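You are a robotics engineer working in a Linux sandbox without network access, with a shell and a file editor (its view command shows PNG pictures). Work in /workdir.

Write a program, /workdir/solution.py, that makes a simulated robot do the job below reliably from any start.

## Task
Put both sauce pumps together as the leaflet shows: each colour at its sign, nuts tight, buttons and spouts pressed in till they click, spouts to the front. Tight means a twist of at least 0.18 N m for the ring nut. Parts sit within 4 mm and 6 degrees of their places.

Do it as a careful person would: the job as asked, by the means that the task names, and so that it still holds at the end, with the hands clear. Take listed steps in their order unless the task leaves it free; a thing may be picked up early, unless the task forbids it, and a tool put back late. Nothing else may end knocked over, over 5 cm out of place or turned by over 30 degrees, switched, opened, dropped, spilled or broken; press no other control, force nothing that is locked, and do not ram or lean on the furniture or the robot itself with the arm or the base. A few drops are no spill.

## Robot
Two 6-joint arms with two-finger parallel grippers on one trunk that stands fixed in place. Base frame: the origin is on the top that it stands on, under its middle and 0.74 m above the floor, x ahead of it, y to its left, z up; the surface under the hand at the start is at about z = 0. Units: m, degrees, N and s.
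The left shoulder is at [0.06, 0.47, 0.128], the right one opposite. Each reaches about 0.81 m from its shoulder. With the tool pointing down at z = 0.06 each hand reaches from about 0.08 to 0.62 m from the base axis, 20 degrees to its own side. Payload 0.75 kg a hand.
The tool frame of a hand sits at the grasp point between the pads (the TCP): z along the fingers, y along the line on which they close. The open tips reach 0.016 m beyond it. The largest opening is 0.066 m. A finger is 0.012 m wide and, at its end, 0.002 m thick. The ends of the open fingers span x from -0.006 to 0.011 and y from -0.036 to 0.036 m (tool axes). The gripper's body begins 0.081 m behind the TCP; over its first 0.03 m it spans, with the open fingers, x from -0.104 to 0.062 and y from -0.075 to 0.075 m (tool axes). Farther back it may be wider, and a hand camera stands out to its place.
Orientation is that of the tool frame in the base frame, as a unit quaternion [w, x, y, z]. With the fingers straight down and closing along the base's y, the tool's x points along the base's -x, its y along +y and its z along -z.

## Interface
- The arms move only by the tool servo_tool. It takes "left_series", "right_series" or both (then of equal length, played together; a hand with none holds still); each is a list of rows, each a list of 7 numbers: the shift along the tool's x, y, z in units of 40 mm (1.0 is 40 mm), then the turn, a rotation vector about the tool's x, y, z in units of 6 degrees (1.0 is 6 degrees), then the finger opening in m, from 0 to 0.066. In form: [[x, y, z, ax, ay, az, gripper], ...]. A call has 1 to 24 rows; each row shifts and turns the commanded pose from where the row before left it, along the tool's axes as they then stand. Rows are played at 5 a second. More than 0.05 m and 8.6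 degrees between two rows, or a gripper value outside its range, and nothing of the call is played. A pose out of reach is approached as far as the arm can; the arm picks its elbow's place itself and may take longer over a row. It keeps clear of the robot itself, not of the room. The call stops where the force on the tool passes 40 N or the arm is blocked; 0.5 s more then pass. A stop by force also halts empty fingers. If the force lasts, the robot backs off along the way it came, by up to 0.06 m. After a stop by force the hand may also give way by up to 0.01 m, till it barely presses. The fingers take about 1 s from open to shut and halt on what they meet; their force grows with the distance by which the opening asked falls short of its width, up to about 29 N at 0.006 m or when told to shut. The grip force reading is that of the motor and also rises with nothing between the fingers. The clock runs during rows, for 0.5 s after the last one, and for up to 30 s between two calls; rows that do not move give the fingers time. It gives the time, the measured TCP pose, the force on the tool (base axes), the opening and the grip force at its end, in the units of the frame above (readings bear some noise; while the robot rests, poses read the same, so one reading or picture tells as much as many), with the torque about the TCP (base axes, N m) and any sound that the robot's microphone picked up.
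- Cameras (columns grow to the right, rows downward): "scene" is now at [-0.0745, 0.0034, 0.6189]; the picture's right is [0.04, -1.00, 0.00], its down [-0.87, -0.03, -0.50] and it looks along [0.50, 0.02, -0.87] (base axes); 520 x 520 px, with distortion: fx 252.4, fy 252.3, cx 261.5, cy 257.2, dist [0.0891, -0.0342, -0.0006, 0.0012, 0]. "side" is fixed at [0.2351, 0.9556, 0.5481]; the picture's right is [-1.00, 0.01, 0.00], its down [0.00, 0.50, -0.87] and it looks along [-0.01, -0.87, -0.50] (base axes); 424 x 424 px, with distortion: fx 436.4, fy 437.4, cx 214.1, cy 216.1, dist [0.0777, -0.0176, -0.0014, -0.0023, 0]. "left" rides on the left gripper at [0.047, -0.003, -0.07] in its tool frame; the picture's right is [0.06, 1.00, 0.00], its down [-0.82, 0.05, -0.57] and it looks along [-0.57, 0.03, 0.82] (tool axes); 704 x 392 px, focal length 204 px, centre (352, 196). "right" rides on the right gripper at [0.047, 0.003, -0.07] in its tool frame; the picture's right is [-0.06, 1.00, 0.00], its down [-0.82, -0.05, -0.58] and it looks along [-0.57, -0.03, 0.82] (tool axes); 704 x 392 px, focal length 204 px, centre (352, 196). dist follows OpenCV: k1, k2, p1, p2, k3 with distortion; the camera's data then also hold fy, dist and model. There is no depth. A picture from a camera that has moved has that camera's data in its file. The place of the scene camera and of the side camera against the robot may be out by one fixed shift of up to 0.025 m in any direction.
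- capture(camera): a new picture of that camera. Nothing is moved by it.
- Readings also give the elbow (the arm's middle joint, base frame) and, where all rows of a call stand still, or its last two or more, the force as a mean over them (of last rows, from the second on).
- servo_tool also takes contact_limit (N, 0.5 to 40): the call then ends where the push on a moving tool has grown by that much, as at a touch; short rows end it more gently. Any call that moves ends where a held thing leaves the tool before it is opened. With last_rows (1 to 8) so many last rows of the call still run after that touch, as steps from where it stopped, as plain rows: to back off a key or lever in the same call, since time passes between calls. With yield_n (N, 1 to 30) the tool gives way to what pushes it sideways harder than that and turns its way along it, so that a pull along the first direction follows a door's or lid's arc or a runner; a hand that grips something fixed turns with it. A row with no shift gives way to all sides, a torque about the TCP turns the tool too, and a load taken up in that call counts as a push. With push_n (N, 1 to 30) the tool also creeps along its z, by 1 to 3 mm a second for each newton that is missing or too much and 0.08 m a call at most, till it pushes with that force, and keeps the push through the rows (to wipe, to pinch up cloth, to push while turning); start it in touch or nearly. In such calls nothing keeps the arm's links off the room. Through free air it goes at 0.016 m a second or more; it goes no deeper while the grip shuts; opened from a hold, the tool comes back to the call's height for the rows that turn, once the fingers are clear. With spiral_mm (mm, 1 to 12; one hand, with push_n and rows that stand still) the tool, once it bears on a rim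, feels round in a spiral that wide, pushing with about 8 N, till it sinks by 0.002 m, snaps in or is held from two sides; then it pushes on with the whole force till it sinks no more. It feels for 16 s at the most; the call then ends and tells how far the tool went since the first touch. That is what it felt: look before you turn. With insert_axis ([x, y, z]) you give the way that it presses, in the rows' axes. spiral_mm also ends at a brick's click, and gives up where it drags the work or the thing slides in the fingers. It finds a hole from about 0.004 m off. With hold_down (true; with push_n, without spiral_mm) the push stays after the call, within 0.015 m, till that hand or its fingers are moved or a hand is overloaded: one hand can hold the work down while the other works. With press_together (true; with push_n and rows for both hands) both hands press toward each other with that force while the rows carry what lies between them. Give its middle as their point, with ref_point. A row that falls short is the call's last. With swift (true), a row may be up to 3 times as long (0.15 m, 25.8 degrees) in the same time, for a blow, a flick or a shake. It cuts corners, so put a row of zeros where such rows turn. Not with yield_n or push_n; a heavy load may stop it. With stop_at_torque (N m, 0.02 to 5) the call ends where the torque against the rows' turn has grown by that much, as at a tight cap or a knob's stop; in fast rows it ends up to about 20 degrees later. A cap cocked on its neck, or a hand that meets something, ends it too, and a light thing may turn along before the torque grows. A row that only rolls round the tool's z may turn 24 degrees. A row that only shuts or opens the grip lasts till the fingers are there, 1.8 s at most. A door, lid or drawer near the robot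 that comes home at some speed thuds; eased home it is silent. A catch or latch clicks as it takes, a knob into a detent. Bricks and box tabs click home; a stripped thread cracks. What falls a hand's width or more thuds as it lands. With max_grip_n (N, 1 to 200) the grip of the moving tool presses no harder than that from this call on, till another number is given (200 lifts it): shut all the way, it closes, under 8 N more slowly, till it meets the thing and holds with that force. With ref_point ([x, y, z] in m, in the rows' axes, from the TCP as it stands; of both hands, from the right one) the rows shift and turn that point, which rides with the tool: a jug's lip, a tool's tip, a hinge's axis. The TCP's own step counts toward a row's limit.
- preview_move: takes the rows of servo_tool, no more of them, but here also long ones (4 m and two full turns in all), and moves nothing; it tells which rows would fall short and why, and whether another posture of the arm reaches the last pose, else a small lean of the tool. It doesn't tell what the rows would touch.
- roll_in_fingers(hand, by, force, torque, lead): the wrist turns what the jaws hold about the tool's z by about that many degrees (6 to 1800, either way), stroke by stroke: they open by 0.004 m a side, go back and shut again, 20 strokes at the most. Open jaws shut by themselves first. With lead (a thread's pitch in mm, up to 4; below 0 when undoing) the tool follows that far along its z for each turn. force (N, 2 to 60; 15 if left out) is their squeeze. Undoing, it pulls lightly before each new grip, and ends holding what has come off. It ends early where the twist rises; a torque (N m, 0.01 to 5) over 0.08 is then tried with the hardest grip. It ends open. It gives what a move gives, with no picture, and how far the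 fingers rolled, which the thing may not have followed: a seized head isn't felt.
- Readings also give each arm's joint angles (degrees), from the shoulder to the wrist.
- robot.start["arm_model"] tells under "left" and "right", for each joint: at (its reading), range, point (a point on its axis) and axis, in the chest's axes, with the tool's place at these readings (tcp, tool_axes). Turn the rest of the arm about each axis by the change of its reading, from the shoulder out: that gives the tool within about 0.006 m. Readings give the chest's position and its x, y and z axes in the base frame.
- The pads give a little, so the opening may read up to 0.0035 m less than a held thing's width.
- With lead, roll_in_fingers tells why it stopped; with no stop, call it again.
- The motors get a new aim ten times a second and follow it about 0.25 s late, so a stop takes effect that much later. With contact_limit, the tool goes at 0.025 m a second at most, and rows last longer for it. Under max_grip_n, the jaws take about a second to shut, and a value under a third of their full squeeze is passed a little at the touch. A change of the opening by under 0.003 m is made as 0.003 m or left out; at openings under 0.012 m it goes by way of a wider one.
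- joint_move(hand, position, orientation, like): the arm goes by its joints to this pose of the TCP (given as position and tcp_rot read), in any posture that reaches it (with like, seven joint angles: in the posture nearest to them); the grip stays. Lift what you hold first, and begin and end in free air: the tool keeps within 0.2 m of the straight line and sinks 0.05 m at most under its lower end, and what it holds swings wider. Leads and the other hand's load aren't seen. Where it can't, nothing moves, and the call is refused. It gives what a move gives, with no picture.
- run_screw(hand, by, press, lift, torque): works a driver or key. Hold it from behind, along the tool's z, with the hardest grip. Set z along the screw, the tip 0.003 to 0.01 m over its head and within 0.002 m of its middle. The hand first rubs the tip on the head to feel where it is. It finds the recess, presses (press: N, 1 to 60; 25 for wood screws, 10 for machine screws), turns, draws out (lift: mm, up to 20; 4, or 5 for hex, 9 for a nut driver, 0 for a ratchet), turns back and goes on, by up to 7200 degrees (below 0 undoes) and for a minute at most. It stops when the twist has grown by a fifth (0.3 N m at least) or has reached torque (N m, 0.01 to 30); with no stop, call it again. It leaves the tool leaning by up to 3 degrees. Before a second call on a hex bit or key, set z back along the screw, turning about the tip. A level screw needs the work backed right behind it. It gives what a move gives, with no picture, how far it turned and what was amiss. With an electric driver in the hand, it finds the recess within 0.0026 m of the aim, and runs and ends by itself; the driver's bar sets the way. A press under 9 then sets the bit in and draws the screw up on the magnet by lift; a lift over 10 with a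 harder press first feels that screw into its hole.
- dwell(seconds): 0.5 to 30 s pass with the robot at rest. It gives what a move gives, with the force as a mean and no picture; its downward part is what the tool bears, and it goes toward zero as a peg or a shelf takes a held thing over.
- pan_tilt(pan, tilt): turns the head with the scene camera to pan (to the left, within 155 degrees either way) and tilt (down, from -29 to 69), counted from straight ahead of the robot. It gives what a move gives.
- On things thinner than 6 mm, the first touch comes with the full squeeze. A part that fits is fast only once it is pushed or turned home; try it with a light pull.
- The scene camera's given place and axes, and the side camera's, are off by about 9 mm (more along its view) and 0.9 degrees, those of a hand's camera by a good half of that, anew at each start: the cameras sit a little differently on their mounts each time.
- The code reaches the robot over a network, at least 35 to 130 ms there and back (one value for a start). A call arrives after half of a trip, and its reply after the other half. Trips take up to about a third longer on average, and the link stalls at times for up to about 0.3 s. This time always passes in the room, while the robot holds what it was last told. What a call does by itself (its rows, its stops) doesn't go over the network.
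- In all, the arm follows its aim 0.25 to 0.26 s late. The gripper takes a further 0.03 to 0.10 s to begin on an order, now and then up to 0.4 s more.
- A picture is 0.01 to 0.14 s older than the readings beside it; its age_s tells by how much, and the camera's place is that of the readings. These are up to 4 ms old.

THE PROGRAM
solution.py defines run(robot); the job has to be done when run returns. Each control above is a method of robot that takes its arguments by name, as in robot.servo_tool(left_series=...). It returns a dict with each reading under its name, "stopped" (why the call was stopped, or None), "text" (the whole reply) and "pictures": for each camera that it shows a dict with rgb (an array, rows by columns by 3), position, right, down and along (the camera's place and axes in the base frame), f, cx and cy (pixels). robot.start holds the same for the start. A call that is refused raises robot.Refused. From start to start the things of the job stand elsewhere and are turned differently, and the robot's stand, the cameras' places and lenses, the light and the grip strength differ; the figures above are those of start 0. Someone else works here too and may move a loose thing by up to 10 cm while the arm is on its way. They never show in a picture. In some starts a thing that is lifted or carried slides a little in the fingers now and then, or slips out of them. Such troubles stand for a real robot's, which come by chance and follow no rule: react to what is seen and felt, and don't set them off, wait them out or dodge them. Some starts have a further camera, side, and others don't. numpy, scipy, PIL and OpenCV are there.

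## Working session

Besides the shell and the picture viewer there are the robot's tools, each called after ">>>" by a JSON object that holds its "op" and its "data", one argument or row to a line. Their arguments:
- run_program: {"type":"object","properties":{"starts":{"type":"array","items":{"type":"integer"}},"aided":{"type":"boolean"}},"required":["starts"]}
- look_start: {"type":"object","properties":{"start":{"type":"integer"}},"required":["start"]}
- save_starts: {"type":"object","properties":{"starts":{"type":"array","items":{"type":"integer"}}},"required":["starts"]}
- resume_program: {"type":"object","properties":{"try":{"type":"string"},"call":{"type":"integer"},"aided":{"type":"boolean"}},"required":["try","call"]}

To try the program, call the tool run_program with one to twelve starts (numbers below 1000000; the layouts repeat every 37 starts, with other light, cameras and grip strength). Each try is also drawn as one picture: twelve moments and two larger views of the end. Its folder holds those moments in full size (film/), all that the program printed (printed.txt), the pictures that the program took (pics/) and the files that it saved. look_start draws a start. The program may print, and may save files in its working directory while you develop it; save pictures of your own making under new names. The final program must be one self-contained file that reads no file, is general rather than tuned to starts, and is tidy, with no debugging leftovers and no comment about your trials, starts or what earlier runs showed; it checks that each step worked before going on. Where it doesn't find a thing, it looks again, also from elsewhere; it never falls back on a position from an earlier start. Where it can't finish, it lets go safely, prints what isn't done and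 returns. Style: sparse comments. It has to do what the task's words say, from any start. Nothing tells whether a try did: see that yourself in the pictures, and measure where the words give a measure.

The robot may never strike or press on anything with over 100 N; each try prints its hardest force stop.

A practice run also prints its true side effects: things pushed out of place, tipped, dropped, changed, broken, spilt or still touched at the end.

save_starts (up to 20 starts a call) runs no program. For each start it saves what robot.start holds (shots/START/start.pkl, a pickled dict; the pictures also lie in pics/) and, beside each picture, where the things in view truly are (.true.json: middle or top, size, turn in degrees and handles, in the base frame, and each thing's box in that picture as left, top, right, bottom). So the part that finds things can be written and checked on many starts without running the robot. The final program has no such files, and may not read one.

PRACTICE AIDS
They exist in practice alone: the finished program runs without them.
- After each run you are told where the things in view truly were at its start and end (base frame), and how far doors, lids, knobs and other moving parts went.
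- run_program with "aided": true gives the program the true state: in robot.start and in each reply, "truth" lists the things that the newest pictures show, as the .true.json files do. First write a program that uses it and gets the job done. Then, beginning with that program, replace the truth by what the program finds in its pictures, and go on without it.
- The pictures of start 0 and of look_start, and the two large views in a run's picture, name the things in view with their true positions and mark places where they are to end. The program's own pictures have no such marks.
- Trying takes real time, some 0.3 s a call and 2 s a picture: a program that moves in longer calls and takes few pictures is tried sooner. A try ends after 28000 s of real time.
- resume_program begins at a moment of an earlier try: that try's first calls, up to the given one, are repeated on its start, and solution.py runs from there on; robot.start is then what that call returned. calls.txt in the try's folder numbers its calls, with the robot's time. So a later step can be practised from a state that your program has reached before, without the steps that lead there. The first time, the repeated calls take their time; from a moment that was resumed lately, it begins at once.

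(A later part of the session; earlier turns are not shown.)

View /workdir/w/a.png

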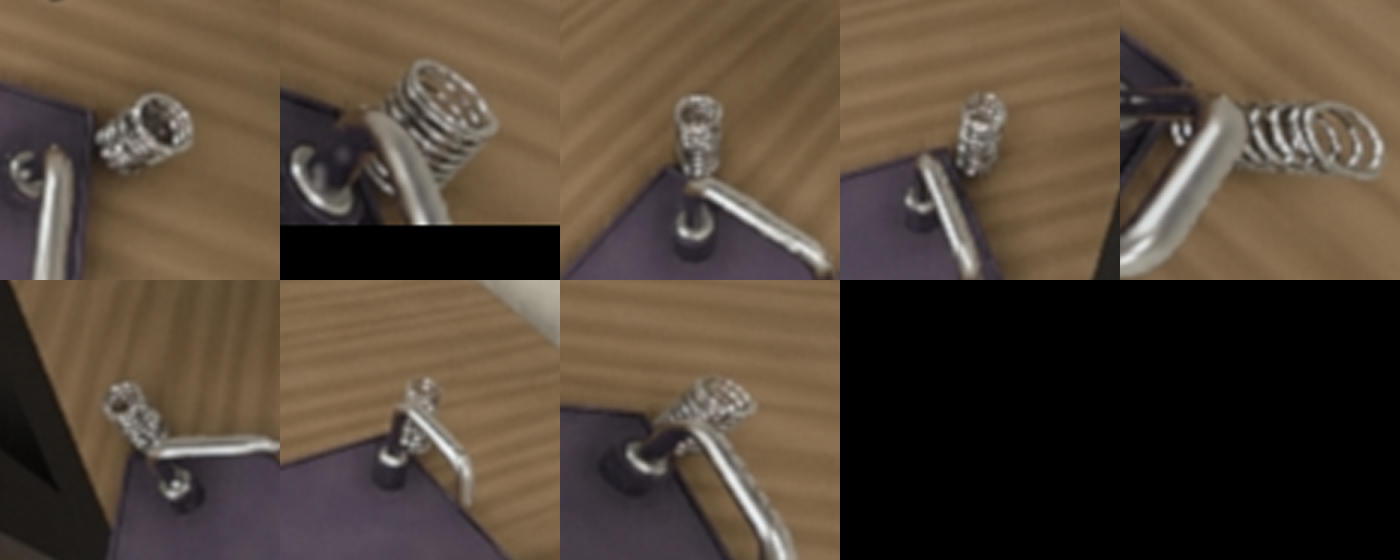

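```bash
cd /workdir && for s in 0 1 3; do echo == $s; grep -E "MOVED|BLOCKED|TROUBLE|tight |heard|press|seated (but|spo)|sunk.*(spout|button)" runs/027_start$s/dbg.txt | grep -v thud| cut -c1-150; done; grep -E "MOVED|BLOCKED" runs/027_start{6,7,10}/dbg.txt | cut -c14-150
```

```text
== 0
[170]   in hand MOVED [-4.5   0.57 -2.37] [-0. -6. -0.] score 0.58 width 24.6 ERR 2,-1,1 t6/4
[360]   tight True [0.49 0.5  0.5  0.48 0.45 0.42 0.4  0.38 0.36 0.34 0.32 0.29 0.27 0.26 0.24]
[407]   tight True [0.56 0.56 0.54 0.51 0.47 0.44 0.43 0.42 0.41 0.41 0.4  0.38 0.35 0.33 0.32]
[424]   press 6 [139.29  28.29 175.31] [-1.3  2.8  7.2] [ 0.01  0.14  0.24  0.03 -0.02 -0.  ]
[425]   EXTRA {'heard': 'snap'}
[425]   press 10 [139.09  28.31 174.48] [ 2.3 -8.4 19.9] [ 0.04  0.19  0.33  0.02 -0.08  0.01]
[454]   EXTRA {'heard': 'snap'}
[454]   press 6 [258.14   3.67 174.14] [ -8.5 -16.5  -0.8] [ 0.    0.26 -0.09  0.16  0.19  0.01]
[481]   in hand MOVED [-3.67  0.19 -0.91] [-0.1  -6.32  0.59] score 0.40 width 9.6 ERR 1,1,1 t6/3
[482]   press 6 [246.84 -54.16 125.8 ] [ 3.2  5.  13.1] [-0.01  0.25  0.16  0.03  0.04 -0.01]
[483]   EXTRA {'heard': 'snap'}
[483]   press 10 [246.02 -54.66 124.11] [ 3.1  4.5 17.4] [ 0.03  0.27  0.44  0.08 -0.09 -0.05]
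[487]   seated spout [0.45 0.47 0.47 0.47 0.45 0.42 0.39]
[508]   in hand MOVED [ 3.97  0.17 -0.17] [-0.19  5.99  1.07] score 0.44 width 9.6 ERR -0,0,2 t7/11
[508]   BLOCKED
[517]   press 6 [129.22 -30.   127.27] [-0.5  4.3  6.9] [ 0.    0.02  0.19  0.01 -0.06 -0.  ]
[518]   press 10 [129.17 -29.37 127.08] [-0.8 11.3  5.6] [ 0.02 -0.03  0.31 -0.03 -0.03  0.  ]
[519]   EXTRA {'heard': 'snap'}
[519]   press 14 [129.16 -28.25 125.7 ] [ 0.4 -7.3 19.6] [-0.04  0.01  0.5   0.05  0.05 -0.08]
[523]   seated spout [0.43 0.45 0.44 0.42 0.39 0.38 0.36]
== 1
[359]   tight True [0.51 0.52 0.51 0.5  0.47 0.44 0.41 0.4  0.4  0.39 0.38 0.36 0.34 0.32 0.3 ]
[404]   tight True [0.54 0.54 0.55 0.54 0.53 0.51 0.49 0.48 0.47 0.46 0.44 0.42 0.41 0.39 0.38]
[426]   EXTRA {'heard': 'snap'}
[426]   press 6 [331.27   4.11 173.2 ] [-7.9 13.3 -1.4] [ 0.03 -0.03  0.81 -0.12 -0.5  -0.07]
[448]   EXTRA {'heard': 'snap'}
[448]   press 6 [208.83  15.   172.61] [ -7.4 -22.9  -2.6] [-0.02  0.62 -0.17  0.05  0.06 -0.02]
[469]   press 6 [215.79  71.53 124.09] [ -3.  -11.7  -0.2] [-0.04  0.27  0.77 -0.02 -0.43 -0.  ]
[470]   press 10 [215.82  71.28 123.99] [ -1.6 -11.1   4. ] [-0.02  0.32  0.69 -0.09 -0.3   0.01]
[471]   press 14 [215.67  70.81 123.81] [ -3.  -10.7   5.7] [-0.04  0.32  0.71 -0.06 -0.2   0.05]
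[472]   press 18 [215.47  70.35 123.82] [ -4.3 -16.7   4.5] [-0.02  0.39  0.55 -0.07  0.05  0.06]
[473]   press 22 [215.84  70.78 122.02] [ 4.1 14.1 20. ] [-0.04  0.45  0.81 -0.08 -0.3   0.04]
[474]   press 26 [215.7   69.73 119.24] [ 3.6 12.5 19.9] [-0.04  0.44  1.31 -0.12 -0.49  0.03]
[475]   press 30 [215.29  68.53 116.28] [ -3.8 -16.1   7.4] [-0.06  0.73  1.29 -0.07 -0.19  0.06]
[476]   EXTRA {'heard': 'snap'}
[476]   press 34 [215.45  68.86 115.29] [ 1.8  7.8 22.2] [-0.08  0.84  1.3  -0.03 -0.28  0.05]
[480]   seated spout [0.38 0.42 0.44 0.42 0.38 0.32 0.27]
[503]   press 6 [337.24  61.27 126.  ] [  8.4 -11.9  15.1] [-0.01  0.2   0.68  0.02 -0.47 -0.01]
[504]   press 10 [337.46  61.81 125.24] [ 10.7 -15.1  20.3] [-0.06  0.19  0.84  0.01 -0.55 -0.03]
[505]   press 14 [337.57  61.91 125.15] [ 3.7 -4.6 15.4] [-0.11  0.19  0.85  0.07 -0.55  0.03]
[506]   press 18 [337.35  62.45 124.67] [  7.5 -10.1  20.1] [-0.13  0.2   0.94  0.08 -0.5   0.02]
[507]   press 22 [337.77  63.07 122.53] [ 2.8 -2.5 16.4] [-0.14  0.42  0.98 -0.06 -0.49  0.01]
[508]   EXTRA {'heard': 'snap'}
[508]   press 26 [336.81  62.   118.96] [ 4.9 -7.7 20.2] [-0.04  0.81  1.02  0.06 -0.62 -0.02]
[512]   seated spout [0.44 0.44 0.44 0.42 0.38 0.34 0.28]
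== 3
[189]   in hand MOVED [ 0.54  0.08 14.05] [ 0. -0. -0.] score 0.33 width 24.4 ERR 1,-3,-20 t2/2
[191]   in hand MOVED [-0.01 -0.16 -0.  ] [-0. -0.  0.] score 0.35 width 24.4 ERR -1,-3,-8 t2/2
[195]   in hand MOVED [1.24 0.04 5.95] [0. 0. 0.] score 0.35 width 24.4 ERR -0,-1,-12 t0/1
[197]   in hand MOVED [ 0.96  0.12 -5.29] [-0.  0. -0.] score 0.41 width 24.4 ERR -0,-1,-1 t1/1
[366]   tight True [0.45 0.48 0.48 0.47 0.45 0.42 0.4  0.39 0.38 0.36 0.35 0.34 0.32 0.3  0.29]
[413]   tight True [0.5  0.51 0.52 0.5  0.47 0.44 0.4  0.38 0.36 0.35 0.34 0.33 0.32 0.31 0.29]
[430]   EXTRA {'heard': 'snap'}
[430]   press 6 [325.56  11.6  174.26] [ 1.7 -2.8 13.4] [ 0.01 -0.08  0.4   0.   -0.31  0.01]
[457]   EXTRA {'heard': 'snap'}
[457]   press 6 [205.44  33.27 173.11] [ 1.8  7.2 11. ] [-0.01 -0.06  0.28 -0.   -0.2   0.01]
[475] TROUBLE the stand is not where it was
[519] TROUBLE the stand is not where it was
[563] TROUBLE the stand is not where it was
[607] TROUBLE the stand is not where it was
t6/dbg.txt:[83]   in hand MOVED [ 3.59  1.09 14.75] [-0.52 -0.11  0.12] score 0.50 width 35.7 ERR 3,-0,-4 t0/0
t10/dbg.txt:[561]   in hand MOVED [ 2.02 -0.    4.98] [ 0.01 -0.05  0.  ] score 0.36 width 36.3 ERR -3,1,-4 t10/12
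t10/dbg.txt:[661]   in hand MOVED [ 1.88 -0.19  4.85] [-0.04  0.04 -0.01] score 0.34 width 36.3 ERR -4,0,-2 t11/13
t10/dbg.txt:[666]   in hand MOVED [ 3.11 -0.12  9.75] [ 0.01 -0.58 -0.  ] score 0.43 width 36.3 ERR -0,2,-2 t2/3
```

```bash
cd /workdir; wc -l src/*; ls w
```

```text
  111 src/a_base.py
  174 src/c_calib.py
  476 src/e_parts.py
  140 src/f_room.py
  296 src/g_arm.py
  121 src/h_plan.py
  501 src/i_job.py
 1819 total
a.png
b.png
b0.pkl
b1.pkl
ba.py
ba2.py
build.sh
c.png
cover.py
d_arm_old.py
dev.py
e_1.py
e_2.py
e_3.py
e_4.py
e_5.py
e_ctl.py
e_geo.py
e_survey.py
fit1.py
kin.py
mont.py
o0.txt
o1.txt
off.py
ov.py
ov0.png
ov1.png
ov2.png
ov3.png
sh.sh
sv.py
t1.py
t10.py
t11.py
t12.py
t13.py
t14.py
t15.py
t16.py
t17.py
t18.py
t19.py
t2.py
t3.py
t4.py
t5.py
t6.py
t7.py
t8.py
t9.py
t_ball.py
t_ball2.py
t_cal.py
t_find.py
t_hone.py
t_plan.py
t_plan2.py
t_room.py
t_slide.py
t_survey.py
t_track.py
tab.py
```

```bash
cd /workdir; cat src/a_base.py src/c_calib.py
```

```text
"""Puts two sauce pumps together with a two-armed robot."""
import contextlib
import functools
import itertools

import cv2
import numpy as np
from scipy import ndimage, sparse
from scipy.spatial.transform import Rotation

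SIDE = {'left': 1, 'right': -1}
UP = np.array([0.0, 0.0, 1.0])
OPEN = 0.066
rad, deg, norm = np.radians, np.degrees, np.linalg.norm


class Trouble(Exception):
    """A step did not work; it may be tried again."""


class NoWay(Trouble):
    """A move was not begun, as there is no safe way for it."""


# ---------------------------------------------------------------- geometry

def unit(v):
    v = np.asarray(v, float)
    return v / np.maximum(norm(v, axis=-1, keepdims=True), 1e-12)


def dot(a, b):
    return (a * b).sum(-1)


def about(axis, angle):
    """Rotation about a coordinate axis, for one angle or many."""
    c, s = np.cos(angle), np.sin(angle)
    i, j = (axis + 1) % 3, (axis + 2) % 3
    R = np.zeros(np.shape(angle) + (3, 3))
    R[..., axis, axis], R[..., i, i], R[..., j, j], R[..., j, i], R[..., i, j] = 1, c, c, s, -s
    return R


rx, ry, rz = (functools.partial(about, axis) for axis in range(3))


def turn(v):
    return Rotation.from_rotvec(v).as_matrix()


def turn_of(R):
    return Rotation.from_matrix(R).as_rotvec()


def swing(a, b):
    """The shortest rotation that takes direction a to direction b."""
    n = np.cross(a, b)
    return turn(unit(n) * np.arctan2(norm(n), np.dot(a, b)))


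def between(a, b):
    return deg(np.arctan2(norm(np.cross(a, b)), np.dot(a, b)))


def wrap(a):
    return (a + np.pi) % (2 * np.pi) - np.pi


def hand_down(yaw, pitch=0.0, lean=0.0):
    """Tool axes: fingers down, pitched toward the heading yaw, leaned sideways (degrees)."""
    return rz(rad(yaw)) @ ry(-rad(pitch)) @ np.diag([-1.0, 1.0, -1.0]) @ rx(rad(lean))


# ---------------------------------------------------------------- kinematics

UPPER_ARM = np.array([0.0595, 0.0, 0.3])
FOREARM, HAND = 0.3, 0.1998
JOINT_LOW = rad([-110, -33, 26, -150, 12, -168])
JOINT_HIGH = rad([125, 63, 158, 150, 120, 168])


def shoulder(side):
    return np.array([0.06, 0.47 * side, 0.128])


def forward(side, q):
    """TCP, tool axes, elbow and wrist."""
    q = np.moveaxis(q, -1, 0)
    R = rz(-side * q[0]) @ ry(q[1])
    elbow = shoulder(side) + R @ UPPER_ARM
    R = R @ ry(q[2])
    wrist = elbow + FOREARM * R[..., 2]
    R = R @ rz(-side * q[3]) @ ry(q[4]) @ rz(-side * q[5])
    return wrist + HAND * R[..., 2], R, elbow, wrist


def inverse(side, p, R, slack=0.0):
    """Joint angles with the elbow up; NaN where the pose is out of reach."""
    x, y, z = np.moveaxis(p - HAND * R[..., 2] - shoulder(side), -1, 0)
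    a, b, d = norm(UPPER_ARM), FOREARM, np.sqrt(x * x + y * y + z * z)
    bend, heading = np.arctan2(UPPER_ARM[0], UPPER_ARM[2]), np.arctan2(y, x)
    q1 = np.arccos(z / d) - np.arccos(np.clip((a * a + d * d - b * b) / (2 * a * d), -1, 1)) - bend
    q2 = np.pi - np.arccos(np.clip((a * a + b * b - d * d) / (2 * a * b), -1, 1)) + bend
    M = np.swapaxes(rz(heading) @ ry(q1 + q2), -1, -2) @ R
    q = np.stack([-side * heading, q1, q2, -side * np.arctan2(M[..., 1, 2], M[..., 0, 2]),
                  np.arccos(np.clip(M[..., 2, 2], -1, 1)), -side * np.arctan2(M[..., 2, 1], -M[..., 2, 0])], -1)
    within = ((q > JOINT_LOW - slack) & (q < JOINT_HIGH + slack)).all(-1) & (np.hypot(x, y) > 0.12)
    return np.where(within[..., None], q, np.nan)


# ---------------------------------------------------------------- pictures and calibration

CAMERA = np.array([0.047, 0.0, -0.07])
CAMERA_AXES = {1: turn(rad([-28.1, -26.45, 83.65])), -1: turn(rad([-26.9, -28.55, 90.2]))}
# Corners of a finger's two sections: x, distance outward from the pad, z.
FINGER = [np.array([[-2, 0, 16.5], [10, 0, 16.5], [-2, 2, 16.5], [10, 2, 16.5],
                    [-19, 7, -38], [22, 7, -38], [-19, 24, -38], [22, 24, -38]]) / 1000,
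          np.array([[-19, 7, -38], [22, 7, -38], [-19, 24, -38], [22, 24, -38], [30, 9, -47], [30, 31, -47],
                    [32, 60, -58], [-25, 60, -58], [-25, 8, -58], [36, 8, -58]]) / 1000]


def packed(image):
    """Fixed-point form of an image, which pick reads back."""
    return np.int16(np.clip(256 * image, -32000, 32000))


def pick(image, uv):
    """The image's values at pixel positions of any shape."""
    flat = uv.reshape(-1, 2).astype(np.float32)
    grid = np.resize(flat, (-(-len(flat) // 512), 512, 2)) if len(flat) else np.zeros((1, 1, 2), np.float32)
    values = cv2.remap(image, grid, None, cv2.INTER_LINEAR).reshape(-1, *image.shape[2:])[:len(flat)]
    return values.reshape(uv.shape[:-1] + image.shape[2:]) / np.float32(256 if image.dtype == np.int16 else 1)


def blur(image, sigma):
    return cv2.GaussianBlur(image, (0, 0), sigma)


class View:
    """A hand camera's picture with the place from which it was taken."""

    def __init__(self, picture, side, q, opening, errors):
        self.rgb = np.ascontiguousarray(picture['rgb'], np.uint8)
        self.side, self.q, self.opening = side, q, opening
        self.f = float(picture['f'])
        self.centre = np.array([picture['cx'] - 0.5, picture['cy'] - 0.5])
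        self.place(errors)

    def placed(self, errors):
        """True camera and tool poses, given the errors of the joints' zeros, the camera's mount and the arm's foot."""
        p, R = forward(self.side, self.q + errors[:6])[:2]
        p, mount = p + errors[12:], CAMERA - [0, 0.003 * self.side, 0] + errors[6:9]
        return p + R @ mount, R @ CAMERA_AXES[self.side] @ turn(errors[9:12]), (p, R)

    def place(self, errors):
        self.C, self.R, self.hand = self.placed(errors)
        self.free = self.free_mask(2)

    def project(self, points):
        P = (points - self.C) @ self.R
        return self.f * P[..., :2] / np.maximum(P[..., 2:], 0.004) + self.centre

    def shows(self, points, blockers):
        shown = (pick(self.free, self.project(points)) > 0) & ((points - self.C) @ self.R[:, 2] > 0.02)
        for thing in blockers:
            shown[shown] = ~thing.hides(points[shown], self.C)
        return shown

    def free_mask(self, margin):
        """1 where the picture shows the room and not the hand's own fingers."""
        mask = np.ones(self.rgb.shape[:2], np.uint8)
        for sign, corners in itertools.product((-1, 1), FINGER):
            corners = (corners + [0, self.opening / 2, 0]) * [1, sign, 1]
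            uv = self.project(self.hand[0] + corners @ self.hand[1].T)
            cv2.fillConvexPoly(mask, cv2.convexHull(np.round(uv).astype(np.int32)), 0)
        mask[[0, -1]] = mask[:, [0, -1]] = 0
        return cv2.erode(mask, np.ones((2 * margin + 1,) * 2, np.uint8))

    def maps(self):
        """Edges (their direction as a doubled angle, their strength against the grain), brightness and texture,
        and how well each pixel suits each finish, from 0 to 255."""
        tone = blur(np.sqrt(self.rgb.astype(np.float32) + 4), 0.6)
        gx, gy = (cv2.Scharr(tone, -1, *d, scale=1 / 32) for d in ((1, 0), (0, 1)))
        xx, yy, xy = (gx * gx).sum(2), (gy * gy).sum(2), (gx * gy).sum(2)
        grain = np.float32(0.015 + 4 * np.median(xx + yy))
        edges, power = np.dstack([xx - yy, 2 * xy]) / grain, (xx + yy)[..., None] / grain
        white, texture = blur(tone.min(2), 0.6), np.log1p(blur(power, 0.8))
        rgb = blur(self.rgb.astype(np.float32), 0.8) + 4
        fingers = rgb[self.free == 0][::7]
        r, g, b = np.moveaxis(rgb / np.median(fingers / fingers[:, 1:2], 0).astype(np.float32), 2, 0)
        light, chrome = (r + g + b) / 3, ramp(blur(texture, 1.2), 0.5, 2.4)
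        glint = cv2.dilate(white, np.ones((3, 3))) - cv2.medianBlur(np.uint8(15 * white), 21) / np.float32(15)
        finishes = {'red': ramp(r / np.maximum(g, b), 1.45, 1.9),
                    'yellow': ramp(g / b, 1.6, 2.0) * ramp(g / r, 0.55, 0.68),
                    'wood': ramp(r / b, 1.12, 1.25) * ramp(b / g, 0.5, 0.6) * ramp(g / b, 1.0, 1.08),
                    'black': ramp(cv2.medianBlur(np.uint8(np.minimum(light, 255)), 25) / light, 1.3, 2.5),
                    'chrome': chrome, 'shine': chrome * ramp(blur(glint, 1.2), 0.5, 3)}
        return {'edges': packed(edges / np.sqrt(power + 1e-6)), 'lines': packed(blur(edges / (power + 1), 0.8)),
                'white': packed(white), 'texture': packed(texture),
                **{finish: np.uint8(255 * share) for finish, share in finishes.items()}}

    def read(self, name, points):
        return pick(self.maps[name], self.project(points))


def ramp(x, low, high):
    return np.clip((x - low) / (high - low), 0, 1)


def match_features(views):
    """Pixel pairs that show the same spot: view numbers a, b and the pixels in each."""
    sift = cv2.SIFT_create(1500, contrastThreshold=0.012)
    found = []
    for v in views:
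        keys, d = sift.detectAndCompute(cv2.cvtColor(v.rgb, cv2.COLOR_RGB2GRAY), v.free_mask(14))
        d = np.zeros((0, 128), np.float32) if d is None else d
        found.append((np.array([k.pt for k in keys]).reshape(-1, 2) - 0.25,
                      np.sqrt(d / (d.sum(1, keepdims=True) + 1e-6))))
    pairs = []
    for a, b in itertools.combinations(range(len(views)), 2):
        (ua, da), (ub, db) = found[a], found[b]
        if min(len(ua), len(ub)) < 10:
            continue
        alike = da @ db.T
        own, best = np.arange(len(ua)), alike.argmax(1)
        first, mutual = alike[own, best], alike.argmax(0)[best] == own
        alike[own, best] = 0
        keep = mutual & (1 - first < 0.75 ** 2 * (1 - alike.max(1)))
        if keep.sum() >= 6:
            pairs.append(np.c_[np.tile([a, b], (keep.sum(), 1)), ua[keep], ub[best[keep]]])
    if not pairs:
        raise Trouble('the pictures have nothing in common')
    pairs = np.vstack(pairs)
    return pairs[:, 0].astype(int), pairs[:, 1].astype(int), pairs[:, 2:4], pairs[:, 4:]


ERROR_SPREAD = np.r_[rad([1, 0.6, 0.6, 3, 3, 3]), 0.006, 0.003, 0.007, rad([0.4] * 3), 0.003, 0.003, 0.002]
READING_NOISE = np.r_[[0.0002] * 3, rad([0.035] * 3)]


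def calibrate(views, pairs):
    """Fits both arms' errors so that the rays of matched pixels meet.

    Places the views and returns the errors by side and the points that were seen."""
    ia, ib, ua, ub = pairs
    n, m, f = len(views), len(ERROR_SPREAD), views[0].f
    la, lb = (unit(np.c_[(u - views[0].centre) / f, np.ones(len(u))]) for u in (ua, ub))
    errors, noise = np.zeros((2, m)), np.zeros((n, 6))
    prior = 1 / np.r_[np.tile(ERROR_SPREAD, 2), np.tile(READING_NOISE, n)] ** 2
    columns = np.c_[ia[:, None] * 6 + np.arange(6), ib[:, None] * 6 + np.arange(6)]
    crowd = np.bincount(ia * n + ib)[ia * n + ib]
    chain = np.c_[np.zeros((6 * n, 2 * m)), np.eye(6 * n)]
    for rounds, scale in enumerate(np.r_[np.geomspace(25, 0.6, 16), [0.5] * 8]):
        for i, v in enumerate(views):
            k = int(v.side < 0)
            C, R, _ = v.placed(errors[k])
            for j in range(m if rounds % 6 == 0 else 0):
                C1, R1, _ = v.placed(errors[k] + 1e-5 * np.eye(m)[j])
                chain[6 * i:6 * i + 6, m * k + j] = np.r_[C1 - C, turn_of(R1 @ R.T)] / 1e-5
            v.C, v.R = C + noise[i, :3], turn(noise[i, 3:]) @ R
        Cs, Rs = np.array([v.C for v in views]), np.array([v.R for v in views])
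        a, b = np.einsum('nij,nj->ni', Rs[ia], la), np.einsum('nij,nj->ni', Rs[ib], lb)
        t, ab = Cs[ib] - Cs[ia], np.cross(a, b)
        bt, ta = np.cross(b, t), np.cross(t, a)
        spread = np.sqrt(dot(bt, bt) * la[:, 2] ** 2 + dot(ta, ta) * lb[:, 2] ** 2) / f + 1e-9
        miss, sine2 = dot(t, ab) / spread, dot(ab, ab) + 1e-9
        far_a, far_b = -dot(bt, ab) / sine2, dot(ta, ab) / sine2
        valid = (far_a > 0.06) & (far_b > 0.06) & (norm(t, axis=1) > 0.03)
        weight = valid / (1 + (miss / scale) ** 2) ** 2 / scale ** 2 / (1 + crowd / 100)
        by_t = ab - t * (dot(t, ab) / np.maximum(dot(t, t), 1e-9))[:, None]
        J = np.c_[-by_t, np.cross(a, bt), by_t, np.cross(b, ta)] / spread[:, None]
        J = sparse.csr_matrix((J.ravel(), columns.ravel(), np.arange(len(J) + 1) * 12), (len(J), 6 * n))
        H = chain.T @ (J.T @ sparse.diags(weight) @ J).toarray() @ chain + np.diag(prior)
        x = np.r_[errors.ravel(), noise.ravel()]
        x = x - np.linalg.solve(H, chain.T @ (J.T @ (weight * miss)) + prior * x)
        errors, noise = x[:2 * m].reshape(2, m), x[2 * m:].reshape(n, 6)
    for v in views:
        v.place(errors[int(v.side < 0)])
    good = valid & (np.abs(miss) < 0.7) & (sine2 > 0.03)
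    points = (Cs[ia] + a * far_a[:, None] + Cs[ib] + b * far_b[:, None])[good] / 2
    return {1: errors[0], -1: errors[1]}, points
```

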